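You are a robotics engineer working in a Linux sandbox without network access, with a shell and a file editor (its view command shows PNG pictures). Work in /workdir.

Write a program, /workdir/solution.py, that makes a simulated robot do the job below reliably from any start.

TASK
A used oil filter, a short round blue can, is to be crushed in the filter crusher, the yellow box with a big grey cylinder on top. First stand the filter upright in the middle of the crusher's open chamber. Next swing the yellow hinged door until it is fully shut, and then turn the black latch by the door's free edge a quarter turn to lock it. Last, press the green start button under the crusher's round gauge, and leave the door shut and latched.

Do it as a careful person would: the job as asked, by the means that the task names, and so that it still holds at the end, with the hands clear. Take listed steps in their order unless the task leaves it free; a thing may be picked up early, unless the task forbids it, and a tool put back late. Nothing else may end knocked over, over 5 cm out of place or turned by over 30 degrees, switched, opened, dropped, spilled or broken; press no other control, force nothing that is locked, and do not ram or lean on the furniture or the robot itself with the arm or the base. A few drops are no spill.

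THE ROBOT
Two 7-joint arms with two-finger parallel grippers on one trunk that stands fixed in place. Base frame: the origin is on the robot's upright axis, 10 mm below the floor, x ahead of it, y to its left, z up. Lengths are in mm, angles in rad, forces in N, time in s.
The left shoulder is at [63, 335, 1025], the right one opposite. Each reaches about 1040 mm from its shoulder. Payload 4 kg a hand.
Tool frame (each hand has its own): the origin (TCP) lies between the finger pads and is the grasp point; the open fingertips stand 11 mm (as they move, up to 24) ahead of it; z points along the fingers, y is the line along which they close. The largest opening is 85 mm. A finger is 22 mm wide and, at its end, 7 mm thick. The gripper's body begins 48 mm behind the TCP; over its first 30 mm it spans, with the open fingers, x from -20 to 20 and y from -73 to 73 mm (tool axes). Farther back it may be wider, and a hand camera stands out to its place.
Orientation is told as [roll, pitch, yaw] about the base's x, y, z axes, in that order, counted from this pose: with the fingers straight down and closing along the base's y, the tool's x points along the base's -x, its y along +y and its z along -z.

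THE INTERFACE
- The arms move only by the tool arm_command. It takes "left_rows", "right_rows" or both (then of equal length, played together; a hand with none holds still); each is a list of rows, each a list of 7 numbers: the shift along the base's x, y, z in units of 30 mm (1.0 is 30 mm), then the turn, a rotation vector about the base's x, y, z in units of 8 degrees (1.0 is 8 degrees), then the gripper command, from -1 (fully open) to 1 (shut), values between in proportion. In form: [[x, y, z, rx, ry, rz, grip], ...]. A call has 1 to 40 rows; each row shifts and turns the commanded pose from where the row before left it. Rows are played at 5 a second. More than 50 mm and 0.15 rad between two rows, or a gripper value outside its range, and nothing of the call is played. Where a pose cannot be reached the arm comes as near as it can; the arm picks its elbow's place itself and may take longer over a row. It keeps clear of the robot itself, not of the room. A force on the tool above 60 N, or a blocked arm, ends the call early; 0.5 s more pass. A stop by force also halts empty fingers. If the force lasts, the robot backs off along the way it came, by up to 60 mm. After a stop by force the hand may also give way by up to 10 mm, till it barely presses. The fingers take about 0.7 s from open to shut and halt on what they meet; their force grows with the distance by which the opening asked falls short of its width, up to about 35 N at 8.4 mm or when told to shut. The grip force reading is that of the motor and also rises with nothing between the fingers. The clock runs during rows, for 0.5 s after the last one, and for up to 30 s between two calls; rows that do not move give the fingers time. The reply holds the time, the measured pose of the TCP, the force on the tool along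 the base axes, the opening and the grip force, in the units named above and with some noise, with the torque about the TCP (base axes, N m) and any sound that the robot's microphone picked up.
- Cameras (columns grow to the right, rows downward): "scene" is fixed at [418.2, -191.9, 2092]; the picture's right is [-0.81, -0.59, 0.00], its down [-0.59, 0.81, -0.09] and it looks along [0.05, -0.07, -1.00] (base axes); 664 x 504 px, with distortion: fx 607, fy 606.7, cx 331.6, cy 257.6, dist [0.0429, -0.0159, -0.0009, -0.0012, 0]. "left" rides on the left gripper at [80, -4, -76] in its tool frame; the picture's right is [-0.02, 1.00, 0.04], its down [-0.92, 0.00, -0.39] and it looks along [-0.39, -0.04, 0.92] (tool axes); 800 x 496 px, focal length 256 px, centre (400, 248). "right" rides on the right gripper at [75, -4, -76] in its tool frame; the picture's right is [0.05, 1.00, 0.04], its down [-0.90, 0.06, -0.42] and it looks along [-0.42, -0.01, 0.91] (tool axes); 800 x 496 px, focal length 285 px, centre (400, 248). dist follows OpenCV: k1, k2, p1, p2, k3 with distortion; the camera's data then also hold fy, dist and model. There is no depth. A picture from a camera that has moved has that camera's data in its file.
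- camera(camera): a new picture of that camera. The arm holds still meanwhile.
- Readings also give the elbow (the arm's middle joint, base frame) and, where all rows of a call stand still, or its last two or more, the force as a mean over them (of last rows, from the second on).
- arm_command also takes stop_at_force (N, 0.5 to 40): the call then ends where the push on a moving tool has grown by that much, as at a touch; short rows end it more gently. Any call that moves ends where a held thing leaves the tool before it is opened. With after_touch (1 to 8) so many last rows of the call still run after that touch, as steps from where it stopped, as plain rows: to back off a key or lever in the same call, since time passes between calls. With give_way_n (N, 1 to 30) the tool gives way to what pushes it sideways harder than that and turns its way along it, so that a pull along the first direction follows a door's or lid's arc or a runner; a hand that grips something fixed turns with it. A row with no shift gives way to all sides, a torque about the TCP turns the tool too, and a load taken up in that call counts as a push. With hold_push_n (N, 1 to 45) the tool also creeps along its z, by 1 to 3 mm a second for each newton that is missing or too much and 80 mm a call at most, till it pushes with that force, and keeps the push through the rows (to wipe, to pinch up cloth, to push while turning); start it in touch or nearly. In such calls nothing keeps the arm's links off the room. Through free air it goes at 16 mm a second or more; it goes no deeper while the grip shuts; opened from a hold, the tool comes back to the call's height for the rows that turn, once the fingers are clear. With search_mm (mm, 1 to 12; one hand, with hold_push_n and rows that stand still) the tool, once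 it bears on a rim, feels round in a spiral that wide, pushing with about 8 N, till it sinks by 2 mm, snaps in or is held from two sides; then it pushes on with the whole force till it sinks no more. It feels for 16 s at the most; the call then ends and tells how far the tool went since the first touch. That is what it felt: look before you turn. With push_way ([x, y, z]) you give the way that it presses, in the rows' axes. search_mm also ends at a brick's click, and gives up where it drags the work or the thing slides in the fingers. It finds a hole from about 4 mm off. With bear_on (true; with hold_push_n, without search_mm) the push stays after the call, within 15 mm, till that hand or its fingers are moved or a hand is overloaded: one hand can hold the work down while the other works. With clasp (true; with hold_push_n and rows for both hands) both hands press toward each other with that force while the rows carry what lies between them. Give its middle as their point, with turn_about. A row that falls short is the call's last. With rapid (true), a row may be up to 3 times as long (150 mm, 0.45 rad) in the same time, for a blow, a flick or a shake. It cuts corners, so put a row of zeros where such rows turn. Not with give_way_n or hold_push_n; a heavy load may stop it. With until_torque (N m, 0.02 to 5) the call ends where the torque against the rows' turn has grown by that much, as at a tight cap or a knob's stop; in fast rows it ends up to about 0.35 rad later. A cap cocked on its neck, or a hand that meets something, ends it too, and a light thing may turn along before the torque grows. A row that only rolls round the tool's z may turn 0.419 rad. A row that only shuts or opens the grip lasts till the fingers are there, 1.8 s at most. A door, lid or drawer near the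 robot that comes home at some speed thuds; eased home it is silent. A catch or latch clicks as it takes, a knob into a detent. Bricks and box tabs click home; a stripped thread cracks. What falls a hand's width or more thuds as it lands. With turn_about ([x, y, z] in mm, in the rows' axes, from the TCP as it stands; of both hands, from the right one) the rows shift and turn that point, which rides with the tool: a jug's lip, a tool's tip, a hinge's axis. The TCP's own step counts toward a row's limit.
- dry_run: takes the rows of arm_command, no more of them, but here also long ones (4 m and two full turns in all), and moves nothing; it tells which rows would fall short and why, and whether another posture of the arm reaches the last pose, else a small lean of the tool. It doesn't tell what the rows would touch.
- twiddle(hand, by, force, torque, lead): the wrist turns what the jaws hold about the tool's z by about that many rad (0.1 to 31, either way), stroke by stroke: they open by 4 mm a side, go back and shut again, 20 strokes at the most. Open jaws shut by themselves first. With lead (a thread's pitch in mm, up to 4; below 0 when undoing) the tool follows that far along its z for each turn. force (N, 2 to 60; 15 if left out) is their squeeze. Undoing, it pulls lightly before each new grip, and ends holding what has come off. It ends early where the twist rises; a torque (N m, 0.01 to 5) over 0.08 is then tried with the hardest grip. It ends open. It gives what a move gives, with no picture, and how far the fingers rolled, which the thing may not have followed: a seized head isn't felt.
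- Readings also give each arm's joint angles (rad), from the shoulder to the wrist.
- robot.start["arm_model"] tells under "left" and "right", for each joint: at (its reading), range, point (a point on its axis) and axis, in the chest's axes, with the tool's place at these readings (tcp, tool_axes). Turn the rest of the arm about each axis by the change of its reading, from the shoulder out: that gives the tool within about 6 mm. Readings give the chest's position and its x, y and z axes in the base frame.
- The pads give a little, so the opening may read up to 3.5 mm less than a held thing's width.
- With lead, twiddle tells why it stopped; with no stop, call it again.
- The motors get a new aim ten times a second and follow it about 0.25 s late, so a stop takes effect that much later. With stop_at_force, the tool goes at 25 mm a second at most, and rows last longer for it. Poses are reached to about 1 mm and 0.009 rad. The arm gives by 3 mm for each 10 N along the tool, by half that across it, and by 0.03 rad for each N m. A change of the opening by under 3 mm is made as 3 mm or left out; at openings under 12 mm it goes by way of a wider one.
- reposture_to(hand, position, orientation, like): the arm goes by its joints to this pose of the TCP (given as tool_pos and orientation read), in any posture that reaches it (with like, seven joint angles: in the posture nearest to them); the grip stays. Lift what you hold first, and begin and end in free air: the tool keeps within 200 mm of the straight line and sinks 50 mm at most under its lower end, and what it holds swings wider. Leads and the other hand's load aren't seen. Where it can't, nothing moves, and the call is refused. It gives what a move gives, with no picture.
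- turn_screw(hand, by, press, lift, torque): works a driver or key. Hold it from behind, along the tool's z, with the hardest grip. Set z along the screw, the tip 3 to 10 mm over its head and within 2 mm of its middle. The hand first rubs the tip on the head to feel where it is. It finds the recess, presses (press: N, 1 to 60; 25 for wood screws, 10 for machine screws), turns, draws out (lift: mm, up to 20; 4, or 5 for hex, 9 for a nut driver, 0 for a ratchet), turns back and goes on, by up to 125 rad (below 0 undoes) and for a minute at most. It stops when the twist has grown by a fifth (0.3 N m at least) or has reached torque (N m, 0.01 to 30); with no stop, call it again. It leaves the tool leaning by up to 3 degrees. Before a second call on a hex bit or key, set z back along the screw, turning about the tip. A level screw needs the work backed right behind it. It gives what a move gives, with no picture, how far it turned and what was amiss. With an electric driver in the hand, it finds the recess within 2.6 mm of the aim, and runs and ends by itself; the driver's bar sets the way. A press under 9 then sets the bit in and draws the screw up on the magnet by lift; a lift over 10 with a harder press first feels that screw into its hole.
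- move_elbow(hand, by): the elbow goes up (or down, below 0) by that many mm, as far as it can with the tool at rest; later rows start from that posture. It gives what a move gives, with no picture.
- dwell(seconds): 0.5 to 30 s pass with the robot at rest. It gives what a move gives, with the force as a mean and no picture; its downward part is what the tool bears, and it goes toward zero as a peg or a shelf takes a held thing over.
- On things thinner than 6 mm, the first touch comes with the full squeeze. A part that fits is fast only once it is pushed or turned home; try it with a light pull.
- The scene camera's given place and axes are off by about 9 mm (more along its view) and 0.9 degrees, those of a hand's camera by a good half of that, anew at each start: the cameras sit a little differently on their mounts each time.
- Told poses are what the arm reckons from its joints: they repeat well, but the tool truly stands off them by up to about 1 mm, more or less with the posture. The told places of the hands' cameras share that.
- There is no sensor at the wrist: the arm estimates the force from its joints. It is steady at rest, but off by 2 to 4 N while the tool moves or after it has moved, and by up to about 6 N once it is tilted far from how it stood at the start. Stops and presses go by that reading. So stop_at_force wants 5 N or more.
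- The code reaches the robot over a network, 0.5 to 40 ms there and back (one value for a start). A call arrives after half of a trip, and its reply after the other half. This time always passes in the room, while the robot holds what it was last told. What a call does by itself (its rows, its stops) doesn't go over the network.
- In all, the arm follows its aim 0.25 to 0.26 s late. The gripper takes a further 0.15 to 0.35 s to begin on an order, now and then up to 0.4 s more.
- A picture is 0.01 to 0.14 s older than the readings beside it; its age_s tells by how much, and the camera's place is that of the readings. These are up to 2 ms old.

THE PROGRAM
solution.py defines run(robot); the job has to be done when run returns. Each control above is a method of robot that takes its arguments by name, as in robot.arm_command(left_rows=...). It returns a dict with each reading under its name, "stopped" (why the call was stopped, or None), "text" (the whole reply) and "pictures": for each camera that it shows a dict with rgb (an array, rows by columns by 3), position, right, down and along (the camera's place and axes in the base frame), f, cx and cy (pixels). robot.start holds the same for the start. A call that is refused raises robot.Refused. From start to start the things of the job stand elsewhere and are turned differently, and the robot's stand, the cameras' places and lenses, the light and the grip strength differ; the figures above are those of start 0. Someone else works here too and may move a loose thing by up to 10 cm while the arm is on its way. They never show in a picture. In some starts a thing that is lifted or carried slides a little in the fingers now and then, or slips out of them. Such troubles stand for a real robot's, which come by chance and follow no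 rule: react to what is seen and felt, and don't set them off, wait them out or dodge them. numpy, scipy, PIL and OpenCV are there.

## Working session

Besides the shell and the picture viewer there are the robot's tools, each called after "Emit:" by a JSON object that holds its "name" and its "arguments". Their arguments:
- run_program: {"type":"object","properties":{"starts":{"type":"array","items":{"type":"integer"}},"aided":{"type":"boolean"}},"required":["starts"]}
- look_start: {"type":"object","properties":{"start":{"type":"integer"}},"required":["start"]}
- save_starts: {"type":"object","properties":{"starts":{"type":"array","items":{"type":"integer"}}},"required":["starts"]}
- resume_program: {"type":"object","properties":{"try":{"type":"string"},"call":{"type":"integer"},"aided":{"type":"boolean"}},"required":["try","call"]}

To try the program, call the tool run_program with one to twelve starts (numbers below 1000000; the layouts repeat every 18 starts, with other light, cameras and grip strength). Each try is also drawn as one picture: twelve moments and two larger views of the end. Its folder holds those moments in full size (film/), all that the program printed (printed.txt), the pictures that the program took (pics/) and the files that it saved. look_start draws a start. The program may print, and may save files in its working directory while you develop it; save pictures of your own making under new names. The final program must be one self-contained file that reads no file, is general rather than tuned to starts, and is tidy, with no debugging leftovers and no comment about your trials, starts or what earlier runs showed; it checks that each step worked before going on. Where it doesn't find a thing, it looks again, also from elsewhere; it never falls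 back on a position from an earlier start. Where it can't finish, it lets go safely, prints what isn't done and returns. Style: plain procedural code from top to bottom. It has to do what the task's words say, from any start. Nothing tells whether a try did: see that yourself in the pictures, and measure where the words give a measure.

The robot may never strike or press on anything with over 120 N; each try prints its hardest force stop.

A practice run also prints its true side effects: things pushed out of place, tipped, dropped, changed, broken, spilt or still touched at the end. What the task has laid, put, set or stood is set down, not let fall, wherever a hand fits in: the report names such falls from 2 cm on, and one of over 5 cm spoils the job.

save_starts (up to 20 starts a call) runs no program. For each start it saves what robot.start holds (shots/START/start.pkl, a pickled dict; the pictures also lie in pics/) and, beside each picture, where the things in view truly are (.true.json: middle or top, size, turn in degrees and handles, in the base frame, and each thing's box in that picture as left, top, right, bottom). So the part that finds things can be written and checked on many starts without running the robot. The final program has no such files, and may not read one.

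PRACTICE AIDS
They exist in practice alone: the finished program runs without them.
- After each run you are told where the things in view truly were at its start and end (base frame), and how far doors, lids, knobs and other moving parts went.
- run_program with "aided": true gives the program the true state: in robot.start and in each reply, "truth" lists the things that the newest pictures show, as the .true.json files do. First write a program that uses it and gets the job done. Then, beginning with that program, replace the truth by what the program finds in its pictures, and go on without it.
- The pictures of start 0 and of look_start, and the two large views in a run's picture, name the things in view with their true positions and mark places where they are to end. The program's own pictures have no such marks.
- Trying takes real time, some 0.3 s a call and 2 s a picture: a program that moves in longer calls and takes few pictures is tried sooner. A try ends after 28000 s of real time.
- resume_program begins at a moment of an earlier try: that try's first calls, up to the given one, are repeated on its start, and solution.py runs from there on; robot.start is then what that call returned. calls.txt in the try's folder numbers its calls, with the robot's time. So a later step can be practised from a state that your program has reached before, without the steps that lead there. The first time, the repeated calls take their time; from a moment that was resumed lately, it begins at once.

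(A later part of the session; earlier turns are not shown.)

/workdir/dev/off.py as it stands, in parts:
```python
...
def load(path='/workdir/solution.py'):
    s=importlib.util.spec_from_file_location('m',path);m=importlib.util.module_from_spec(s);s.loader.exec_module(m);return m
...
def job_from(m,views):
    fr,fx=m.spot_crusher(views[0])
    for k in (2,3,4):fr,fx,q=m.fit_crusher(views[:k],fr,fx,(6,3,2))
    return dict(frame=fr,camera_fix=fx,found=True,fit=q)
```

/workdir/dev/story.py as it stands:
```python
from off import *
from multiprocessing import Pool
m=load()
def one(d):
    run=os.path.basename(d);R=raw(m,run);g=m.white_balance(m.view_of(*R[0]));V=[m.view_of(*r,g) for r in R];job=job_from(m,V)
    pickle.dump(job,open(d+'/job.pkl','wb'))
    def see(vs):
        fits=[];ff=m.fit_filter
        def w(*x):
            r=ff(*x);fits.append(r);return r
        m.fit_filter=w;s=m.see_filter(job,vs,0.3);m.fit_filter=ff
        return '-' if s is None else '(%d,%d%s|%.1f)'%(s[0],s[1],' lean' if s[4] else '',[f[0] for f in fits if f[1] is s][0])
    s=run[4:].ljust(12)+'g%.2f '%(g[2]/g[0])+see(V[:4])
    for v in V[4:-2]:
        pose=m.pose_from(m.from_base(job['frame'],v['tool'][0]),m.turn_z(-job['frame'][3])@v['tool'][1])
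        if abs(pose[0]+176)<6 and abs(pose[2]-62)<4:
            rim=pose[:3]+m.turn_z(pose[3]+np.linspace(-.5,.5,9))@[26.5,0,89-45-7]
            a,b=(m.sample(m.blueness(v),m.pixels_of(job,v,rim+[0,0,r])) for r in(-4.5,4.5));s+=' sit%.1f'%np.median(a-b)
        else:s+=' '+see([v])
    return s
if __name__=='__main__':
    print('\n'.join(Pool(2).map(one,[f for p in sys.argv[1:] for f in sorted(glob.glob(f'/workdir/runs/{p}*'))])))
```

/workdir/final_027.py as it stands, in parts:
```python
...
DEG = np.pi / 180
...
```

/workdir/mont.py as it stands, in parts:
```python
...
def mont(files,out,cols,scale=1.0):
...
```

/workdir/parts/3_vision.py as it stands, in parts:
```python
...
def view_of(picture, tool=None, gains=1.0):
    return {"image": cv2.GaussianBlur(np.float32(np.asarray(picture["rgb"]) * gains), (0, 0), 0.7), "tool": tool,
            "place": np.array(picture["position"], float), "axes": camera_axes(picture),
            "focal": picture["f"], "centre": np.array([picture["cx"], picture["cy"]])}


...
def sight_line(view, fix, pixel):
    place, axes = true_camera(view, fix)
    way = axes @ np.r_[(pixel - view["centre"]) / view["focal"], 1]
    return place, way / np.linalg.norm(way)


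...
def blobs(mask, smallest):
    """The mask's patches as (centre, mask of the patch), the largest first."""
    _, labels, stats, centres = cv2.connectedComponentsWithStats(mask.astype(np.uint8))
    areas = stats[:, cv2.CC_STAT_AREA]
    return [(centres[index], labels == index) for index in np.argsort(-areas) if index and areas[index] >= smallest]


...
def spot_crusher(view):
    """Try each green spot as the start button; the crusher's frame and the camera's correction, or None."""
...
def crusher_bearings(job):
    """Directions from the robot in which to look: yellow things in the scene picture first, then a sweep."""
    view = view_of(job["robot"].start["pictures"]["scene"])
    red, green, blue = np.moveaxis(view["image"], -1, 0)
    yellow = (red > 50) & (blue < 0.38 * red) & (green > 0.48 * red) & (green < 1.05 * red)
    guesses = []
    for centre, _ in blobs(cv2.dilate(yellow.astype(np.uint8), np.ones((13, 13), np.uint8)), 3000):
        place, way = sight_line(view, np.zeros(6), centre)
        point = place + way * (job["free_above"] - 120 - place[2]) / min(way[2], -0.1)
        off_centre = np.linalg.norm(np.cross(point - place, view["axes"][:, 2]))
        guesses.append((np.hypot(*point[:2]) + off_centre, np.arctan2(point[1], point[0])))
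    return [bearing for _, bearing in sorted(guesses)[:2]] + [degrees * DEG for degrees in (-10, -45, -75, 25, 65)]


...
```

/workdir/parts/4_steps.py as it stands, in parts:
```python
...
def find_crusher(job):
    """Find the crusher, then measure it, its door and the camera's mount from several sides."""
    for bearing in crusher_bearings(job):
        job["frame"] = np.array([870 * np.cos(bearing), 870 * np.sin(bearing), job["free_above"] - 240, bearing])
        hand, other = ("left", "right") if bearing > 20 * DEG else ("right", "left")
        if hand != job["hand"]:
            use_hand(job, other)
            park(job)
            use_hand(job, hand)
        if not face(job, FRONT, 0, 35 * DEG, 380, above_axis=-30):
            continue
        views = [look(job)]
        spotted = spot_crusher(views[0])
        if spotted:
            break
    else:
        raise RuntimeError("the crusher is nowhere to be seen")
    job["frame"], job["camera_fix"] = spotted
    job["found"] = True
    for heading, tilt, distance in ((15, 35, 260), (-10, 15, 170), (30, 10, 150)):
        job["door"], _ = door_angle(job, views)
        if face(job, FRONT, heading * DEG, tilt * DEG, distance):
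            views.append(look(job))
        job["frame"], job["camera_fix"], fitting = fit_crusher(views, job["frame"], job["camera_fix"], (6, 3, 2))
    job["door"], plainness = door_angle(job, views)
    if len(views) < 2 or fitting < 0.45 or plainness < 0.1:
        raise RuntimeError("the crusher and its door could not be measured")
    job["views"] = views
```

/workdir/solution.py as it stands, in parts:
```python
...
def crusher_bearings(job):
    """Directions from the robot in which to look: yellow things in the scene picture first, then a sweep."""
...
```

```bash
cd /workdir && sed -n 901,1189p solution.py
```

```text
    return awkwardness(job, way, gaps_of(way) + close_from_the_start, 2), way


def moving_options(job, state, tilts, places):
    """Options for bringing the filter into one of the given states, tagged with the way to it and the way with it."""
    balls, grasps = hand_balls(job, OPEN), []
    for heading, tilt in itertools.product(np.arange(-190, 191, 10) * DEG, tilts):
        grasp = grasp_of(state, heading, tilt)
        along = np.cos(heading - state[3]) if state[4] else 1       # a lying filter is taken in line with its axis
        last_tilt = tilt + (places[0][4] - state[4]) * np.sign(along)
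        if abs(along) > 0.975 and 0 < last_tilt < 130 * DEG and ball_gaps(job, balls, grasp).min() > 2:
            dislike, way = ways_off(job, grasp)[0]
            grasps.append((dislike + 0.5 * abs(heading) + 30 * (1 - abs(along)), way[::-1], grasp, last_tilt))
    out_of_chamber = ways_off(job, grasp_of(CHAMBER_PLACE, 0, SIDE_TILT))
    for place, (dislike, approach, grasp, tilt) in itertools.product(places, liked_first(grasps)[:14]):
        strain, carry = carrying_way(job, state, grasp, grasp_of(place, 0, tilt))
        effort, away = (out_of_chamber if in_chamber(place) else ways_off(job, grasp_of(place, carry[-1, 3], tilt)))[0]
        if np.isfinite(strain + effort):
            yield dislike + strain + effort, np.vstack([approach, carry, away]), (approach, carry)


def holding(job):
    return job["opening"] == SHUT and 2 * FILTER_RADIUS - 15 < width_now(job) < 2 * FILTER_RADIUS + 6


def filter_shift(job, state):
    """How far the filter is now seen from the given state, as a change of pose; None if it is no longer there."""
    view = look(job)
    seen = see_filter(job, [view], 0.65)
    if seen is None:
        seen = best_fit([fit_filter(job, view, patch, state, [0, 1]) for patch in blue_patches(job, view)], 0.25)
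    if seen is None or np.linalg.norm(filter_points(seen) - filter_points(state), axis=1).max() > 9:
        return None
    return np.r_[seen[:2] - state[:2], 0, 0, 0, 0]


def sits_as_gripped(job):
    """Whether the far rim of the upright filter's top shows where it should, so that it hasn't slid in the fingers."""
    view, pose = look(job), pose_now(job)
    radius, height = FILTER_RINGS[-1]
    above_grasp = height - FILTER_HEIGHT / 2 - ABOVE_MIDDLE
    rim = pose[:3] + turn_z(pose[3] + np.linspace(-0.5, 0.5, 9)) @ [radius, 0, above_grasp]
    below, above = (sample(blueness(view), pixels_of(job, view, rim + [0, 0, rise])) for rise in (-4.5, 4.5))
    return np.median(below - above) > 0.2


def carry_filter(job, carry):
    """Carry the filter along the way; if it has slid or gets caught, stop where it can stand on the bench."""
    if in_chamber(carry[0]) or not in_chamber(carry[-1]):
        follow(job, carry, stop_at_force=20)
        return
    entry = max(np.argmax(carry[:, 2] > carry[-1, 2] - 0.1), 1)
    if follow(job, carry[:entry + 1], stop_at_force=20) and sits_as_gripped(job):
        if not follow(job, carry[entry + 1:], stop_at_force=12) and holding(job) and pose_now(job)[0] < -50:
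            reached = np.linalg.norm(carry[:, :3] - pose_now(job)[:3], axis=1).argmin()
            follow(job, carry[entry:reached + 1][::-1], stop_at_force=25)


def lower_filter(job):
    """Lower the held filter till it stands; the force reading drifts, so a touch counts once it is felt twice."""
    lowest = (0 if in_chamber(pose_now(job)) else BENCH) + FILTER_RADIUS - 6
    touched_at = np.inf
    for _ in range(5):
        pose = pose_now(job)
        follow(job, fill_in([pose, shifted(pose, up=lowest - pose[2])], 1.5), stop_at_force=7)
        if touched_at - pose_now(job)[2] < 3 or not holding(job):
            return
        touched_at = pose_now(job)[2]


def leave_filter(job):
    """Set the filter down if it is held; then let go and draw the hand away."""
    if holding(job):
        lower_filter(job)
    set_opening(job, OPEN)
    options = [(dislike + rehearse(job, joints_now(job)[None], way)[0], way)
               for dislike, way in ways_off(job, pose_now(job))]
    follow(job, min(options, key=lambda option: option[0])[1])


def move_filter(job, state, approach, carry):
    """See that the filter is still there, take it, carry it and set it down; gives the place where it was left."""
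    set_opening(job, OPEN)
    shift = filter_shift(job, state)
    if shift is None:
        return state
    if (follow(job, approach[:-3] + shift, stop_at_force=12) and filter_shift(job, state) is not None
            and follow(job, approach[-3:] + shift, stop_at_force=12)):
        set_opening(job, SHUT)
        if holding(job):
            carry_filter(job, carry + np.outer(np.linspace(1, 0, len(carry)), shift))
    place = pose_now(job)
    leave_filter(job)
    return place


def next_moves(state):
    """What to do with the filter as (tilts of the hand, places): load it or stand it up, else get it into the open."""
    def clear_places(lean):
        return [resting(x, y, BENCH, 0, lean) for x, y in CLEAR_SPOTS
                if lean != state[4] or np.hypot(x - state[0], y - state[1]) > 40]

    yield (np.radians([20, 35, 100, 115]), clear_places(0)) if state[4] else ([SIDE_TILT], [CHAMBER_PLACE])
    yield np.radians([10, 20, 35, 60, 80]), clear_places(state[4])


def load_filter(job):
    """Move the filter till it is seen upright in the chamber's middle."""
    state, last_place = see_filter(job, job["views"], 0.3), None
    for attempt in range(12):
        if state is None:
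            state = find_filter(job, last_place)
        if not state[4] and np.hypot(*state[:2]) < min(6 + attempt, 11):
            return
        for tilts, places in next_moves(state):
            ways = go_to_best(job, moving_options(job, state, tilts, places))
            if ways:
                break
        else:
            raise RuntimeError("the filter is out of the arm's reach")
        last_place = move_filter(job, state, *ways)
        state = see_filter(job, [look(job)], 0.5)
    raise RuntimeError("the filter would not stay in the middle of the chamber")


# ---------------------------------------------------------------- door, latch and button

LATCH_OPENING, WING_THICKNESS, FINGER_WIDTH = 24.0, 9.0, 22.0
INWARD = np.array([1.0, 0, 0, 0, 0, 0])


def door_options(job):
    """Options for swinging the door nearly shut with the fingertips on the outside of its top rail."""
    balls, tip = hand_balls(job, SHUT), (0, 0, fingertip(SHUT) - 6)
    angles = np.linspace(job["door"] + 15 * DEG, 4 * DEG, int(job["door"] / (7 * DEG)) + 3)
    angles = np.r_[angles[0], angles]
    places = HINGE + np.array([-11, -185, 182]) @ turn_z(angles)
    places[0, 2] += 70

    def gaps_of(way):
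        return ball_gaps(job, balls, way, door=np.minimum(angles, job["door"])) + 20 * (balls[:, 2] > -15) + 3

    for heading, tilt in ((0, 40), (0, 60), (-30, 25), (30, 55), (-45, 50), (0, 75)):
        guess = np.c_[places, np.tile([heading * DEG, tilt * DEG, 0], (len(places), 1))]
        way = relax(job, guess, np.tile([0, 0, 0, 1, 1, 0], (len(guess), 1)) > 0, gaps_of, tip)
        dislike = awkwardness(job, way, gaps_of(way), 4)
        if np.isfinite(dislike):
            yield dislike, fill_in(way), way


def shut_door(job):
    """Swing the door to, then press it home till the fingertips feel it stand where a shut door stands."""
    for force in (10, 25, 40):
        set_opening(job, SHUT)
        way = go_to_best(job, door_options(job))
        if way is None:
            raise RuntimeError("the door is out of the arm's reach")
        if follow(job, fill_in(way, 12)):
            follow(job, fill_in([way[-1], way[-1] + (22 + 0.4 * force) * INWARD], 2), stop_at_force=force)
        pressed = pose_now(job)
        follow(job, fill_in([pressed, shifted(pressed, back=45) - 20 * INWARD]))
        if ball_gaps(job, hand_balls(job, SHUT), pressed, door=0).min() < 4.5:
            job["door"] = 0.0
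            return
        job["door"], _ = door_angle(job, [look(job)])
    raise RuntimeError("the door would not shut")


def latch_options(job, turned):
    """Options for taking the latch by its wing, turning it on and leaving it; the hand may lean in the wing's plane."""
    balls, options = hand_balls(job, LATCH_OPENING), []
    angles = np.r_[np.linspace(turned, 93 * DEG, 20), np.r_[95:102:2] * DEG]
    turns = Rotation.from_rotvec(np.outer(angles, [-1, 0, 0])).as_matrix()
    for tilt, roll in itertools.product(np.r_[0:36:5, 38:48:2] * DEG, (0, np.pi)):
        depth = 7 - 11 * (np.cos(tilt) + np.sin(tilt))
        grasp = pose_with((0, 0, fingertip(SHUT) - 11), [*(LATCH + [depth, 0, 0]), 0, tilt, roll])
        poses = np.array([pose_from(LATCH + turn @ (grasp[:3] - LATCH), turn @ tool_axes(grasp)) for turn in turns])
        turning, beyond = poses[:20], poses[20:]
        approach = fill_in([shifted(turning[0], back=45), turning[0]])
        way = np.vstack([approach, turning, fill_in([turning[-1], shifted(turning[-1], back=45)])])
        dislike = tilt + awkwardness(job, way, ball_gaps(job, balls, way, skip="latch"), 1)
        options.append((dislike, way, (approach, turning, beyond)))
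    return liked_first(options)


def latch_turn(job, thickness):
    """How far the gripped latch has turned: as far as the hand, less the angle at which it wedges the pads apart."""
    _, y, z = tool_axes(pose_now(job))[:, 1]
    return (np.arctan2(-z, y) + 45 * DEG) % np.pi - 45 * DEG - (width_now(job) - thickness) / FINGER_WIDTH


def leave_latch(job):
    set_opening(job, LATCH_OPENING)
    follow(job, fill_in([pose_now(job), shifted(pose_now(job), back=45)]))


def lock_latch(job):
    """Turn the latch a quarter turn; where a stiff one lags behind the hand, turn on till it has caught up."""
    turned, thickness = 0.0, WING_THICKNESS
    for enough in (88.5 * DEG, 87.5 * DEG, 85 * DEG):
        set_opening(job, LATCH_OPENING)
        ways = go_to_best(job, latch_options(job, turned))
        if ways is None:
            raise RuntimeError("the latch is out of the arm's reach")
        approach, turning, beyond = ways
        if follow(job, approach, stop_at_force=12) and 5 < set_opening(job, SHUT) < 20:
            thickness = min(thickness, width_now(job))
            for stretch in [turning, *beyond[:, None]]:
                arrived = follow(job, stretch)
                if width_now(job) < 5:
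                    break
                turned = latch_turn(job, thickness)
                if turned > enough or not arrived:
                    break
        leave_latch(job)
        if turned > enough:
            return
    raise RuntimeError("the latch would not turn")


def button_options(job):
    """Options for pressing the button with the leading corner of the shut fingertips."""
    balls, options = hand_balls(job, SHUT), []
    for heading, tilt in itertools.product(np.arange(-40, 41, 10) * DEG, np.arange(15, 36, 10) * DEG):
        touch = pose_with((9, 5 * np.sign(heading), fingertip(SHUT)), [*BUTTON, heading, tilt, 0])
        before = touch - [10, 0, 0, 0, 0, 0]
        way = fill_in([shifted(before, back=55, up=55), shifted(before, back=30), before])
        dislike = abs(heading) + tilt + awkwardness(job, way, ball_gaps(job, balls, way, skip="button"), 4)
        options.append((dislike, np.vstack([way, touch + [15, 0, 0, 0, 0, 0]]), way))
    return liked_first(options)


def press_button(job):
    """Press the button, harder each time, till the gauge shows that the crusher runs."""
    for force in (22, 32, 40):
        set_opening(job, SHUT)
        way = go_to_best(job, button_options(job))
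        if way is None:
            raise RuntimeError("the button is out of the arm's reach")
        if follow(job, way):
            follow(job, fill_in([way[-1], way[-1] + (20 + 0.4 * force) * INWARD], 2), stop_at_force=force)
        follow(job, way[::-1])
        if needle_turn(job, look(job)) > 30 * DEG:
            return
    raise RuntimeError("the crusher did not start")


def stand_back(job):
    """Take the hand well clear, see the crusher's stroke out and check that the door has stayed shut."""
    if not face(job, FRONT, 0, 25 * DEG, 200):
        raise RuntimeError("the hand could not be taken clear")
    for _ in range(6):
        job["robot"].dwell(seconds=5)
        view = look(job)
        if needle_turn(job, view) < 30 * DEG:
            break
    if door_angle(job, [view])[0] > 4 * DEG:
        raise RuntimeError("the door has come open again")


# ---------------------------------------------------------------- the job

STEPS = [("find the crusher", find_crusher), ("stand the filter in the chamber", load_filter),
         ("shut the door", shut_door), ("lock the latch", lock_latch), ("press the start button", press_button),
         ("leave the door shut with the hands clear", stand_back)]


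def let_go(job):
    """Release whatever the fingers are shut on; the filter is set down first."""
    with contextlib.suppress(job["robot"].Refused):
        if holding(job):
            leave_filter(job)
        elif job["opening"] == SHUT and width_now(job) > 5:
            leave_latch(job)


def run(robot):
    start = robot.start
    job = {"robot": robot, "model": start["arm_model"], "readings": dict(start), "dice": np.random.default_rng(0),
           "hand": None, "opening": OPEN, "found": False, "door": 0.0, "views": [],
           "free_above": min(start["left_tool_pos"][2], start["right_tool_pos"][2]) - 55}
    for number, (_, step) in enumerate(STEPS):
        try:
            step(job)
        except Exception as trouble:
            print(f"Stopped: {trouble}. Not done: {'; '.join(name for name, _ in STEPS[number:])}.")
            let_go(job)
            return
    print("Done: the filter is in the chamber, the door is shut and latched, and the crusher was started.")
```

```bash
cd /workdir && cat dev/off.py; ls runs/028_start54018/pics; cut -c1-170 runs/028_start54018/calls.txt | head -90
```

```text
# views of a run without logging, rebuilt from its pictures and the saved start
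import sys,glob,json,pickle,os,cv2,numpy as np,importlib.util
np.set_printoptions(precision=2,suppress=True,linewidth=200)
def load(path='/workdir/solution.py'):
    s=importlib.util.spec_from_file_location('m',path);m=importlib.util.module_from_spec(s);s.loader.exec_module(m);return m
def raw(m,run):
    f=f'/workdir/runs/{run}/views.pkl'
    if os.path.exists(f):return [(V['pic'],V['tool']) for V in pickle.load(open(f,'rb'))]
    S=pickle.load(open(f'/workdir/shots/{run.split("start")[1]}/start.pkl','rb'))
    p,A=m.tool_in_base({'readings':S,'hand':'right'});P=S['pictures']['right']
    mp,mA=(np.array(P['position'])-p)@A,A.T@m.camera_axes(P);out=[]
    for f in sorted(glob.glob(f'/workdir/runs/{run}/pics/*_right.png'))[1:]:
        pic=json.load(open(f[:-4]+'.json'));pic['rgb']=cv2.imread(f)[...,::-1]
        A=m.camera_axes(pic)@mA.T;out.append((pic,(np.array(pic['position'])-A@mp,A)))
    return out
def job_from(m,views):
    fr,fx=m.spot_crusher(views[0])
    for k in (2,3,4):fr,fx,q=m.fit_crusher(views[:k],fr,fx,(6,3,2))
    return dict(frame=fr,camera_fix=fx,found=True,fit=q)
000_left.json
000_left.png
000_right.json
000_right.png
000_scene.json
000_scene.png
011_right.json
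011_right.png
026_left.json
026_left.png
036_right.json
036_right.png
041_right.json
041_right.png
049_right.json
049_right.png
058_right.json
058_right.png
063_right.json
063_right.png
067_right.json
067_right.png
074_right.json
074_right.png
081_right.json
081_right.png
085_right.json
085_right.png
088_right.json
088_right.png
094_right.json
094_right.png
103_right.json
103_right.png
140_right.json
140_right.png
147_right.json
147_right.png
1 2.5 s reposture_to
2 4.5 s reposture_to
3 6.6 s reposture_to
4 8.6 s reposture_to
5 10.8 s reposture_to
6 12.6 s reposture_to
7 14.4 s reposture_to
8 15.5 s dwell
9 15.5 s camera
10 18.5 s reposture_to
11 20.6 s reposture_to
12 23.3 s reposture_to
13 25.7 s reposture_to
14 28.1 s reposture_to
15 30.5 s reposture_to
16 32.9 s reposture_to
17 35.3 s reposture_to
18 37.7 s reposture_to
19 38.8 s dwell
20 38.8 s camera
21 41.3 s reposture_to
22 43.2 s reposture_to
23 45.0 s reposture_to
24 47.1 s reposture_to
25 48.8 s reposture_to
26 50.6 s reposture_to
27 51.7 s dwell
28 51.7 s camera
29 54.1 s reposture_to
30 55.9 s reposture_to
31 57.0 s dwell
32 57.0 s camera
33 59.3 s reposture_to
34 61.3 s reposture_to
35 63.4 s reposture_to
36 65.5 s reposture_to
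37 66.7 s dwell
38 66.7 s camera
39 69.4 s reposture_to
40 71.3 s reposture_to
41 73.8 s reposture_to
42 76.2 s reposture_to
43 77.9 s reposture_to
44 79.0 s dwell
45 79.0 s camera
46 83.3 s reposture_to
47 85.2 s reposture_to
48 86.4 s dwell
49 86.4 s camera
50 91.2 s arm_command
51 92.4 s dwell
52 92.4 s camera
53 95.0 s arm_command
54 96.8 s arm_command
55 110.6 s arm_command
56 111.7 s dwell
57 111.7 s camera
58 114.3 s arm_command
59 116.1 s arm_command
60 117.9 s arm_command
61 120.4 s arm_command
62 121.6 s dwell
63 121.6 s camera
64 123.8 s reposture_to
65 124.9 s dwell
66 124.9 s camera
67 129.8 s arm_command
68 130.9 s dwell
69 131.0 s camera
70 133.9 s arm_command
71 135.6 s arm_command
72 138.6 s arm_command
73 139.7 s dwell
74 139.7 s camera
75 147.3 s arm_command
76 149.4 s arm_command
77 151.3 s arm_command
78 153.0 s arm_command
79 158.3 s arm_command
80 159.5 s dwell
81 159.5 s camera
82 162.2 s arm_command
83 166.2 s reposture_to
84 168.0 s reposture_to
85 169.9 s reposture_to
86 171.8 s reposture_to
87 172.9 s reposture_to
88 181.6 s arm_command
89 182.3 s arm_command
90 185.1 s arm_command
```

```bash
cd /workdir && cat mont.py; for d in runs/027_* runs/028_*; do echo "$d $(ls $d/pics/*.png | wc -l)"; done
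```

```text
import sys,cv2,numpy as np
def mont(files,out,cols,scale=1.0):
    ims=[cv2.imread(f) if isinstance(f,str) else f for f in files]
    ims=[cv2.resize(i,None,fx=scale,fy=scale,interpolation=cv2.INTER_AREA if scale<1 else cv2.INTER_CUBIC) for i in ims]
    h=max(i.shape[0] for i in ims);w=max(i.shape[1] for i in ims)
    rows=(len(ims)+cols-1)//cols
    M=np.zeros((rows*h,cols*w,3),np.uint8)
    for k,i in enumerate(ims):
        r,c=divmod(k,cols);M[r*h:r*h+i.shape[0],c*w:c*w+i.shape[1]]=i
    cv2.imwrite(out,M)
if __name__=='__main__':
    mont(sys.argv[4:],sys.argv[1],int(sys.argv[2]),float(sys.argv[3]))
runs/027_start54005 13
runs/027_start54006 13
runs/027_start54007 13
runs/027_start54008 17
runs/027_start54009 17
runs/027_start54010 13
runs/027_start54011 17
runs/027_start54012 17
runs/027_start54013 13
runs/028_start54014 13
runs/028_start54015 13
runs/028_start54016 13
runs/028_start54017 13
runs/028_start54018 19
runs/028_start54019 17
runs/028_start54020 13
runs/028_start54021 13
runs/028_start54022 14
```

```bash
cd /workdir && P=runs/028_start54018/pics; python3 mont.py /tmp/m1.png 2 0.9 $P/000_scene.png $P/011_right.png $P/026_left.png $P/036_right.png
```

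```text
(no output)
```

View /tmp/m1.png

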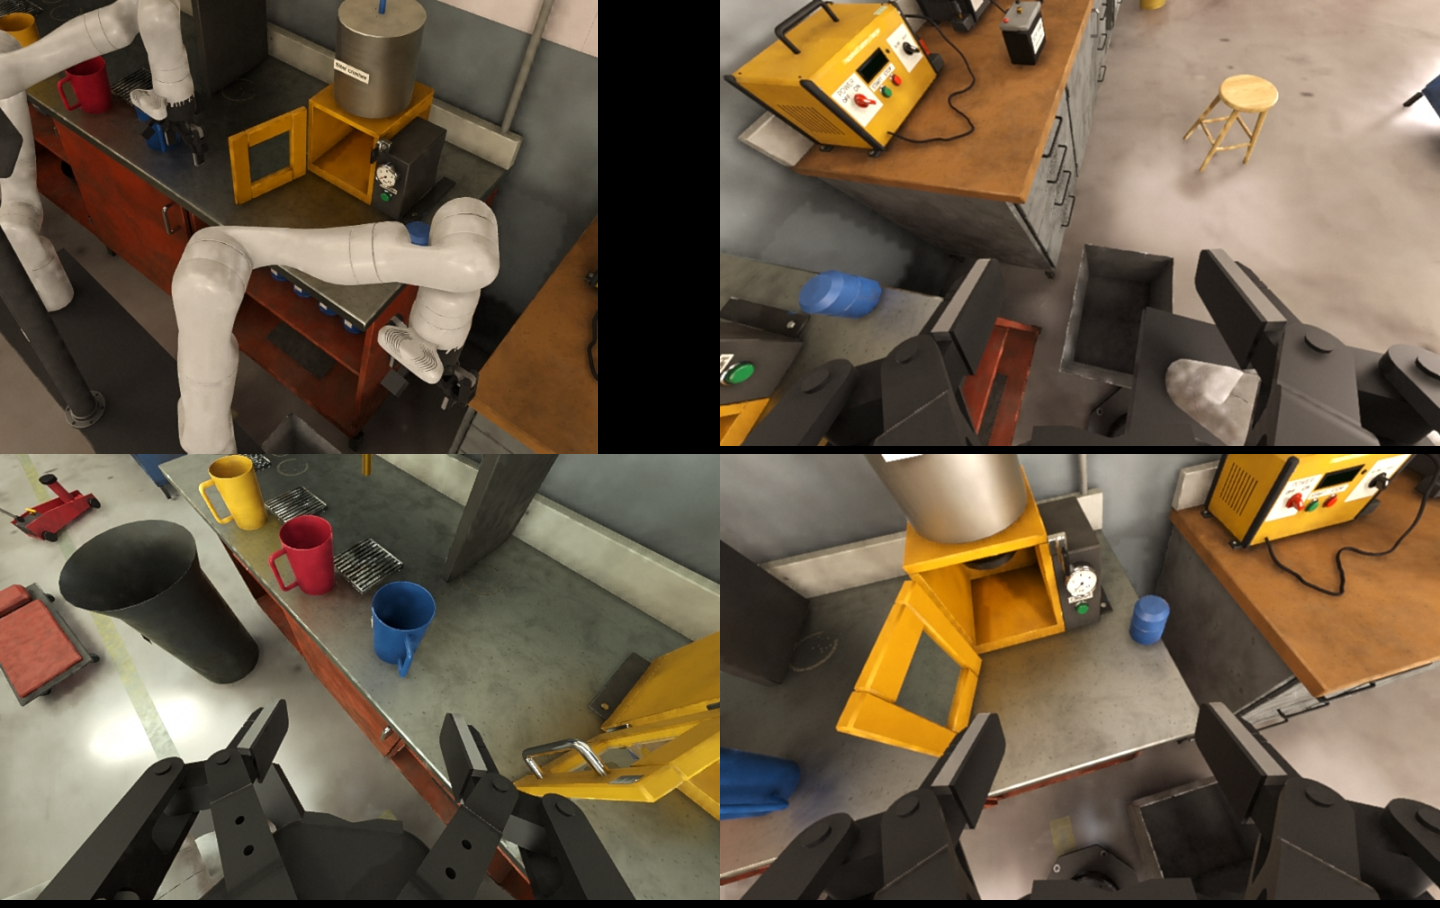

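```bash
cd /workdir/dev && cat > bear.py <<'E'
from off import *
import types
m=load(sys.argv[1] if len(sys.argv)>1 else '/workdir/solution.py')
bad=0;n=0;errs=[]
for d in sorted(glob.glob('/workdir/shots/*'),key=lambda s:int(s.split('/')[-1])):
    S=pickle.load(open(d+'/start.pkl','rb'))
    T=None
    for f in glob.glob(d+'/pics/*.true.json'):
        t=json.load(open(f))
        for x in (t if isinstance(t,list) else t.get('things',t.values())):
            if isinstance(x,dict) and 'chamber' in x.get('name',''):T=x.get('top') or x.get('middle')
    job=dict(robot=types.SimpleNamespace(start=S),free_above=min(S['left_tool_pos'][2],S['right_tool_pos'][2])-55)
    b=np.degrees(m.crusher_bearings(job)[:-5]);n+=1
    tb=np.degrees(np.arctan2(T[1],T[0])) if T else np.nan
    e=(b[0]-tb) if len(b) else np.nan;errs.append(e)
    if not abs(e)<10:bad+=1;print(d,b,'true',tb)
print(n,bad,np.nanpercentile(errs,[0,5,50,95,100]))
E
python3 bear.py; head -c 600 /workdir/shots/54018/pics/000_scene.true.json
python3 - <<'E'
import cv2,numpy as np,sys
sys.path.insert(0,'/workdir')
from mont import mont
out=[]
for s in (54018,0):
    im=cv2.imread(f'/workdir/shots/{s}/pics/000_scene.png');b,g,r=np.moveaxis(cv2.GaussianBlur(np.float32(im),(0,0),.7),-1,0)
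    y=(r>50)&(b<.38*r)&(g>.48*r)&(g<1.05*r)
    o=im.copy();o[y]=(255,0,255);out+=[im,o]
mont(out,'/tmp/m2.png',2,0.9)
E
```

```text
/workdir/shots/1 [-21.34   2.91] true -7.362592511212546
/workdir/shots/25 [-31.27 -83.24] true -57.399666426309764
/workdir/shots/30 [ 9.36 -3.03] true -3.754850038993869
/workdir/shots/35 [ 18.52 -10.39] true -11.07020257793936
/workdir/shots/54015 [  5.51 -10.44] true -11.048905671654742
/workdir/shots/54018 [-58.35  49.03] true -0.6430232768793609
/workdir/shots/54022 [53.24 -5.53] true -5.409108176051188
79 7 [-57.71  -0.96   1.96  13.46  58.65]
{"time_s": 0.0, "things": [{"name": "used oil filter", "centre": [729.0, -311.0, 915.0], "size": [75.0, 75.0, 50.0], "yaw": 131.0, "tilt": 0, "foot_top_z": [890.0, 940.0]}, {"name": "filter crusher chamber", "top": [891.0, -10.0, 920.0], "size": [80.0, 80.0], "yaw": -86.0}, {"name": "filter crusher door", "centre": [629.0, 104.0, 1012.0], "handles": [[562.0, 166.0, 1012.0]], "moves": "turns", "axis": [0.0, 0.0, -1.0], "pivot": [743.0, 90.0, 900.0], "now": 105.6, "shut_open": [0.0, 110.0], "box": [253, 118, 341, 228]}, {"name": "filter crusher door latch", "centre": [746.0, -148.0, 1111.0], "ha
```

View /tmp/m2.png

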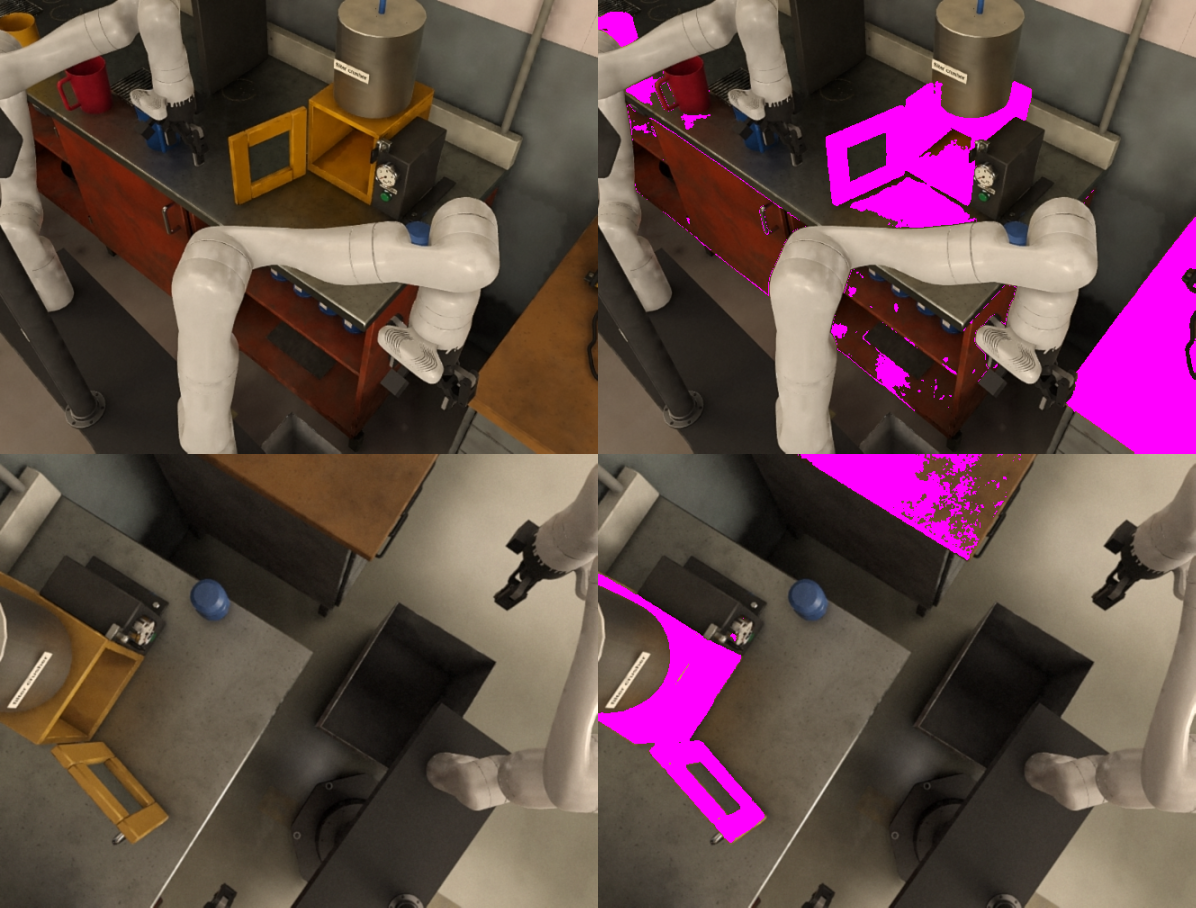

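```bash
cd /workdir/dev && python3 - <<'E'
s=open('story.py').read()
s=s.replace("V=[m.view_of(*r,g) for r in R];job=job_from(m,V)","V=[m.view_of(*r,g) for r in R];skipped=0\n    while m.spot_crusher(V[0]) is None:V=V[1:];skipped+=1\n    job=job_from(m,V)")
s=s.replace("+see(V[:4])","+'miss '*skipped+see(V[:4])")
open('story.py','w').write(s)
E
OMP_NUM_THREADS=1 timeout 570 python3 story.py 027 028
```

```text
start54005  g1.17 (-361,85|0.9) (-362,85|1.0) (-362,85|1.0) sit0.6 (0,0|0.7)
start54006  g1.26 (-365,-82|1.0) (-365,-81|1.0) (-365,-82|1.0) sit0.5 (-1,-2|0.8)
start54007  g1.34 (-287,22|1.0) (-287,23|1.0) (-287,22|1.0) sit0.6 (-2,-1|0.9)
start54008  g1.14 (-380,184|0.4) (-380,185|1.0) (-380,185|0.7) sit0.0 (-171,-7|1.0) (-171,-7|1.0) (-171,-7|1.0) sit0.6 (1,0|0.7)
start54009  g1.25 (-330,-215|0.7) (-330,-217|1.0) (-330,-217|1.0) sit0.0 (-177,-1|1.0) (-177,-1|1.0) (-178,-1|1.0) sit0.6 (0,0|0.9)
start54010  g1.06 (-285,-61|1.0) (-285,-61|1.0) (-286,-61|1.0) sit0.7 (0,1|0.8)
start54011  g0.98 (-287,-168|0.8) (-288,-169|1.0) (-287,-169|1.0) sit0.0 (-176,0|1.0) (-176,0|1.0) (-176,0|1.0) sit0.6 (0,-1|0.9)
start54012  g1.31 (-220,-243|0.9) (-221,-242|1.0) (-222,-242|1.0) sit0.0 (-182,1|0.9) (-182,1|1.0) (-182,0|1.0) sit0.5 (0,0|0.8)
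start54013  g1.16 (-337,-236|0.5) (-337,-239|1.0) (-337,-239|1.0) sit0.5 (2,0|0.9)
start54014  g0.99 (-193,12|1.0) (-193,13|1.0) (-193,13|0.7) sit0.6 (-1,1|0.8)
start54015  g1.16 (-293,-213|0.8) (-293,-213|1.0) (-293,-213|1.0) sit0.6 (-1,0|0.8)
start54016  g1.25 (-193,-61|1.0) (-193,-62|1.0) (-193,-62|1.0) sit0.5 (0,0|1.0)
start54017  g1.10 (-275,-126|1.0) (-276,-127|1.0) (-276,-127|1.0) sit0.6 (-1,0|0.7)
start54018  g1.25 miss (-183,-288|1.0) (-183,-288|1.0) (-183,-288|1.0) sit-0.0 (-174,0|1.0) (-174,0|1.0) (-174,0|1.0) sit0.7 (-7,1|1.0)
start54019  g1.10 (-311,-116|1.0) (-311,-115|1.0) (-311,-115|1.0) sit0.0 (-177,-1|1.0) (-177,-1|1.0) (-177,-1|1.0) sit0.7 (0,0|1.0)
start54020  g1.15 (-343,-111|1.0) (-343,-112|1.0) (-343,-112|1.0) sit0.6 (0,-2|0.9)
start54021  g1.29 (-381,17|1.0) (-381,17|1.0) (-381,16|1.0) sit0.6 (-2,-1|0.8)
start54022  g1.23 (-353,-118|1.0) (-353,-119|1.0) (-352,-119|1.0) sit0.6 (-1,1|1.0)
```

```bash
cd /workdir && cat build.sh; ls parts dev | tr '\n' ' '; ls runs | wc -l; ls runs/*/pics/000_scene.png | sed 's/.*start\([0-9]*\).*/\1/' | sort -un | wc -l
```

```text
#!/bin/sh
# build.sh [tail]  -> solution.py
cat parts/[0-9]_*.py > solution.py
[ -n "$1" ] && cat dev/log.py "$@" >> solution.py
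python3 -m py_compile solution.py
dev: base.py bear.py bench.py both.sh c4.npy c5.npy c6.npy cache.py chk.py ctl.py dims.py fake.py fit.pkl fit2.pkl grid.py lg.sh log.py mkset.py modes.py off.py plan.py rect.py rings.py sfm.py story.py sub.py t1.py t2.py t3.py t4.py t5.py t6.py t7.py tail_drop.py tail_exp.py tail_full.py tail_survey.py v.py vall.py vall.sh vf.py vf2.py vf3.py vl.py vz.py  parts: 1_geometry.py 2_motion.py 3_vision.py 4_steps.py 5_load.py 6_rest.py 122
78
```

```bash
cd /workdir/dev && cat > bear2.py <<'E'
from off import *
import types
m=load()
data={};lay={}
for d in glob.glob('/workdir/shots/*'):
    s=int(d.split('/')[-1]);S=pickle.load(open(d+'/start.pkl','rb'))
    T=[x['top'] for f in glob.glob(d+'/pics/*.true.json') for x in json.load(open(f))['things'] if 'chamber' in x['name']]
    fa=min(S['left_tool_pos'][2],S['right_tool_pos'][2])-55
    if T:lay.setdefault(s%18,[]).append((np.degrees(np.arctan2(T[0][1],T[0][0])),fa))
    data[s]=(S['pictures']['scene'],fa)
for f in glob.glob('/workdir/runs/*/pics/000_scene.png'):
    try:s=int(f.split('start')[1].split('/')[0])
    except: continue
    if s in data or not os.path.exists(f[:-4]+'.json'):continue
    p=json.load(open(f[:-4]+'.json'));p['rgb']=cv2.imread(f)[...,::-1];data[s]=(p,np.mean(lay[s%18],0)[1])
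print(len(data),{k:np.round([min(x[0] for x in v),max(x[0] for x in v)]).tolist() for k,v in sorted(lay.items())})
def guess(p,fa,bl,gl,op,dil,small):
    view=m.view_of(p);red,green,blue=np.moveaxis(view['image'],-1,0)
    y=((red>50)&(green-blue>gl*red)&(green<1.05*red)).astype(np.uint8) if bl is None else ((red>50)&(blue<bl*red)&(green>gl*red)&(green<1.05*red)).astype(np.uint8)
    if op>1:y=cv2.erode(y,np.ones((op,op),np.uint8))
    g=[]
    for c,_ in m.blobs(cv2.dilate(y,np.ones((dil,dil),np.uint8)),small):
        place,way=m.sight_line(view,np.zeros(6),c);pt=place+way*(fa-120-place[2])/min(way[2],-.1)
        g.append((np.hypot(*pt[:2])+np.linalg.norm(np.cross(pt-place,view['axes'][:,2])),np.degrees(np.arctan2(pt[1],pt[0]))))
    return [b for _,b in sorted(g)[:2]]
for par in [(.38,.48,1,13,3000),(.38,.48,5,17,3000),(.38,.55,5,17,3000),(None,.3,5,17,3000),(None,.33,5,17,2500),(None,.36,3,15,2000),(None,.33,3,15,2500)]:
    bad=[];E=[]
    for s,(p,fa) in sorted(data.items()):
        g=guess(p,fa,*par);tb=np.mean(lay[s%18],0)[0];e=g[0]-tb if g else 999
        if abs(e)>10:bad.append((s,int(e)))
        else:E.append(e)
    print(par,len(bad),bad,np.percentile(E,[0,50,100]))
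E
python3 bear2.py
```

```text
97 {0: [-1.0, -1.0], 1: [-7.0, -7.0], 2: [-3.0, -3.0], 3: [-9.0, -9.0], 4: [-5.0, -5.0], 5: [-2.0, -2.0], 6: [-12.0, -12.0], 7: [-57.0, -57.0], 8: [-2.0, -2.0], 9: [-8.0, -8.0], 10: [-2.0, -2.0], 11: [-8.0, -8.0], 12: [-4.0, -4.0], 13: [-14.0, -14.0], 14: [-4.0, -4.0], 15: [-11.0, -11.0], 16: [-2.0, -2.0], 17: [-11.0, -11.0]}
(0.38, 0.48, 1, 13, 3000) 7 [(1, -13), (25, 26), (30, 13), (35, 29), (54015, 16), (54018, -57), (54022, 58)] [-6.49  1.88  9.57]
(0.38, 0.48, 5, 17, 3000) 3 [(1, -16), (25, 20), (54015, 12)] [-1.02  2.04  9.02]
(0.38, 0.55, 5, 17, 3000) 0 [] [-1.72  2.09  9.62]
(None, 0.3, 5, 17, 3000) 0 [] [-1.55  1.97  9.01]
(None, 0.33, 5, 17, 2500) 0 [] [-1.63  2.    8.92]
(None, 0.36, 3, 15, 2000) 4 [(27, 999), (104, 999), (107, 999), (54016, 34)] [-1.84  1.97  9.08]
(None, 0.33, 3, 15, 2500) 0 [] [-1.8   1.87  9.08]
```

```bash
cd /workdir && cat > solution.py <<'E'
def run(robot):
    s = robot.start
    print({k: s.get(k) for k in ("right_tool_pos", "right_orientation", "right_grip_width", "right_ft_force", "stopped")})
    r = robot.camera(camera="right")
    print([t for t in (r["truth"]["things"] if isinstance(r["truth"], dict) and "things" in r["truth"] else r["truth"]) if "used oil" in str(t)][:1])
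E
```

```text
(no output)
```

Emit:
{"name": "resume_program", "arguments": {"try": "028_start54018", "call": 75, "aided": true}}

```text
start 54018: the program ran to its end; ended at 147 s after 1 calls; force stops 0; side effects: old filter dome is still touched; picture: runs/030_start54018/film.png
truly, at the start (base frame, mm): used oil filter middle [729.0, -311.0, 915.0], turned 131.0 degrees; filter crusher chamber top [891.0, -10.0, 920.0], turned -86.0 degrees; filter crusher door middle [629.0, 104.0, 1012.0], turned to 105.6 degrees (shut 0.0, open 110.0); filter crusher door latch middle [746.0, -148.0, 1111.0], turned to 90.0 degrees (shut 0.0, open 90.0); filter crusher start button middle [776.0, -174.0, 960.0], slid to -0.0 (shut 0.0, open 5.0)
truly, at the end (base frame, mm): used oil filter middle [885.0, -10.0, 945.0], turned 127.0 degrees; filter crusher chamber top [891.0, -10.0, 920.0], turned -86.0 degrees; filter crusher door middle [629.0, 104.0, 1012.0], turned to 105.6 degrees (shut 0.0, open 110.0); filter crusher door latch middle [746.0, -148.0, 1111.0], turned to 90.0 degrees (shut 0.0, open 90.0); filter crusher start button middle [776.0, -174.0, 960.0], slid to -0.0 (shut 0.0, open 5.0); filter dome middle [885.0, -10.0, 984.0], slid to 0.0 (shut 0.0, open 38.0); crusher ram middle [891.0, -10.0, 1101.0], slid to 0.1 (shut 0.0, open 85.0)
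truly, parts that move: filter crusher door turns from 0 (shut) to 110 (open) degrees: 105.6 at the start, 105.6 to 105.6 on the way, 105.6 at the end; filter crusher door latch turns from 0 (shut) to 90 (open) degrees: 90 at the start, 90 to 90 on the way, 90 at the end; filter crusher start button slides from 0 (shut) to 5 (open) mm: -0 at the start, -0 to -0 on the way, -0 at the end; screenwash tap turns from 0 (shut) to 90 (open) degrees: -0 at the start, -0 to -0 on the way, -0 at the end; filter dome slides from 0 (shut) to 38 (open) mm: 0 at the start, 0 to 0 on the way, 0 at the end; crusher ram slides from 0 (shut) to 85 (open) mm: 0.1 at the start, 0.1 to 0.1 on the way, 0.1 at the end
{'right_tool_pos': [890.8, -10.4, 984.4], 'right_orientation': [0.0, 1.398, -3.072], 'right_grip_width': 70.4, 'right_ft_force': [-5.4, -2.6, 4.8], 'stopped': None}
[{'name': 'used oil filter', 'centre': [885.0, -10.0, 945.0], 'size': [75.0, 75.0, 50.0], 'yaw': 127.0, 'tilt': 0, 'foot_top_z': [920.0, 970.0]}]
```

Emit:
{"name": "resume_program", "arguments": {"try": "028_start54018", "call": 78, "aided": true}}

```text
start 54018: the program ran to its end; ended at 153 s after 1 calls; force stops 0; side effects: the hand isn't clear of old filter; picture: runs/031_start54018/film.png
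truly, at the start (base frame, mm): used oil filter middle [729.0, -311.0, 915.0], turned 131.0 degrees; filter crusher chamber top [891.0, -10.0, 920.0], turned -86.0 degrees; filter crusher door middle [629.0, 104.0, 1012.0], turned to 105.6 degrees (shut 0.0, open 110.0); filter crusher door latch middle [746.0, -148.0, 1111.0], turned to 90.0 degrees (shut 0.0, open 90.0); filter crusher start button middle [776.0, -174.0, 960.0], slid to -0.0 (shut 0.0, open 5.0)
truly, at the end (base frame, mm): used oil filter middle [886.0, -11.0, 945.0], turned 127.0 degrees; filter crusher door middle [629.0, 104.0, 1012.0], turned to 105.6 degrees (shut 0.0, open 110.0); filter crusher door latch middle [746.0, -148.0, 1111.0], turned to 90.0 degrees (shut 0.0, open 90.0); filter crusher start button middle [776.0, -174.0, 960.0], slid to -0.0 (shut 0.0, open 5.0); filter dome middle [886.0, -11.0, 984.0], slid to 0.0 (shut 0.0, open 38.0); crusher ram middle [891.0, -10.0, 1101.0], slid to 0.1 (shut 0.0, open 85.0)
truly, parts that move: filter crusher door turns from 0 (shut) to 110 (open) degrees: 105.6 at the start, 105.6 to 105.6 on the way, 105.6 at the end; filter crusher door latch turns from 0 (shut) to 90 (open) degrees: 90 at the start, 90 to 90 on the way, 90 at the end; filter crusher start button slides from 0 (shut) to 5 (open) mm: -0 at the start, -0 to -0 on the way, -0 at the end; filter dome slides from 0 (shut) to 38 (open) mm: 0 at the start, 0 to 0 on the way, 0 at the end; crusher ram slides from 0 (shut) to 85 (open) mm: 0.1 at the start, 0.1 to 0.1 on the way, 0.1 at the end
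{'right_tool_pos': [891.3, -10.6, 984.4], 'right_orientation': [-0.003, 1.398, -3.076], 'right_grip_width': 85.3, 'right_ft_force': [-5.8, -0.9, 0.9], 'stopped': None}
[{'name': 'used oil filter', 'centre': [886.0, -11.0, 945.0], 'size': [75.0, 75.0, 50.0], 'yaw': 127.0, 'tilt': 0, 'foot_top_z': [920.0, 970.0]}]
```

```bash
cd /workdir && ./build.sh; md5sum solution.py
```

```text
fa077d8f167e8132358d04f24050b6c3  solution.py
```

```bash
cd /workdir && cp -r parts parts_027 && python3 - <<'E'
def sub(f,a,b):
    s=open(f).read();assert s.count(a)==1,(f,a);open(f,'w').write(s.replace(a,b))
sub('parts/3_vision.py','''(green > 0.48 * red) & (green < 1.05 * red)
    guesses = []
    for centre, _ in blobs(cv2.dilate(yellow.astype(np.uint8), np.ones((13, 13), np.uint8)), 3000):
''','''(green > 0.55 * red) & (green < 1.05 * red)
    without_specks = cv2.erode(yellow.astype(np.uint8), np.ones((5, 5), np.uint8))
    guesses = []
    for centre, _ in blobs(cv2.dilate(without_specks, np.ones((17, 17), np.uint8)), 3000):
''')
sub('parts/4_steps.py','''        if spotted:
            break
''','''        # The open door is in the left arm's way unless the crusher stands well to that side.
        if spotted and (hand == "right" or np.arctan2(spotted[0][1], spotted[0][0]) > 15 * DEG):
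            break
''')
E
./build.sh && diff final_027.py solution.py; python3 -m pyflakes solution.py 2>&1 | head; awk 'length>120' solution.py; cd dev && python3 bear.py
```

```text
658c658,659
<     yellow = (red > 50) & (blue < 0.38 * red) & (green > 0.48 * red) & (green < 1.05 * red)
---
>     yellow = (red > 50) & (blue < 0.38 * red) & (green > 0.55 * red) & (green < 1.05 * red)
>     without_specks = cv2.erode(yellow.astype(np.uint8), np.ones((5, 5), np.uint8))
660c661
<     for centre, _ in blobs(cv2.dilate(yellow.astype(np.uint8), np.ones((13, 13), np.uint8)), 3000):
---
>     for centre, _ in blobs(cv2.dilate(without_specks, np.ones((17, 17), np.uint8)), 3000):
808c809,810
<         if spotted:
---
>         # The open door is in the left arm's way unless the crusher stands well to that side.
>         if spotted and (hand == "right" or np.arctan2(spotted[0][1], spotted[0][0]) > 15 * DEG):
python3.13: No module named pyflakes
79 0 [-1.71 -0.55  2.09  5.63  9.62]
```

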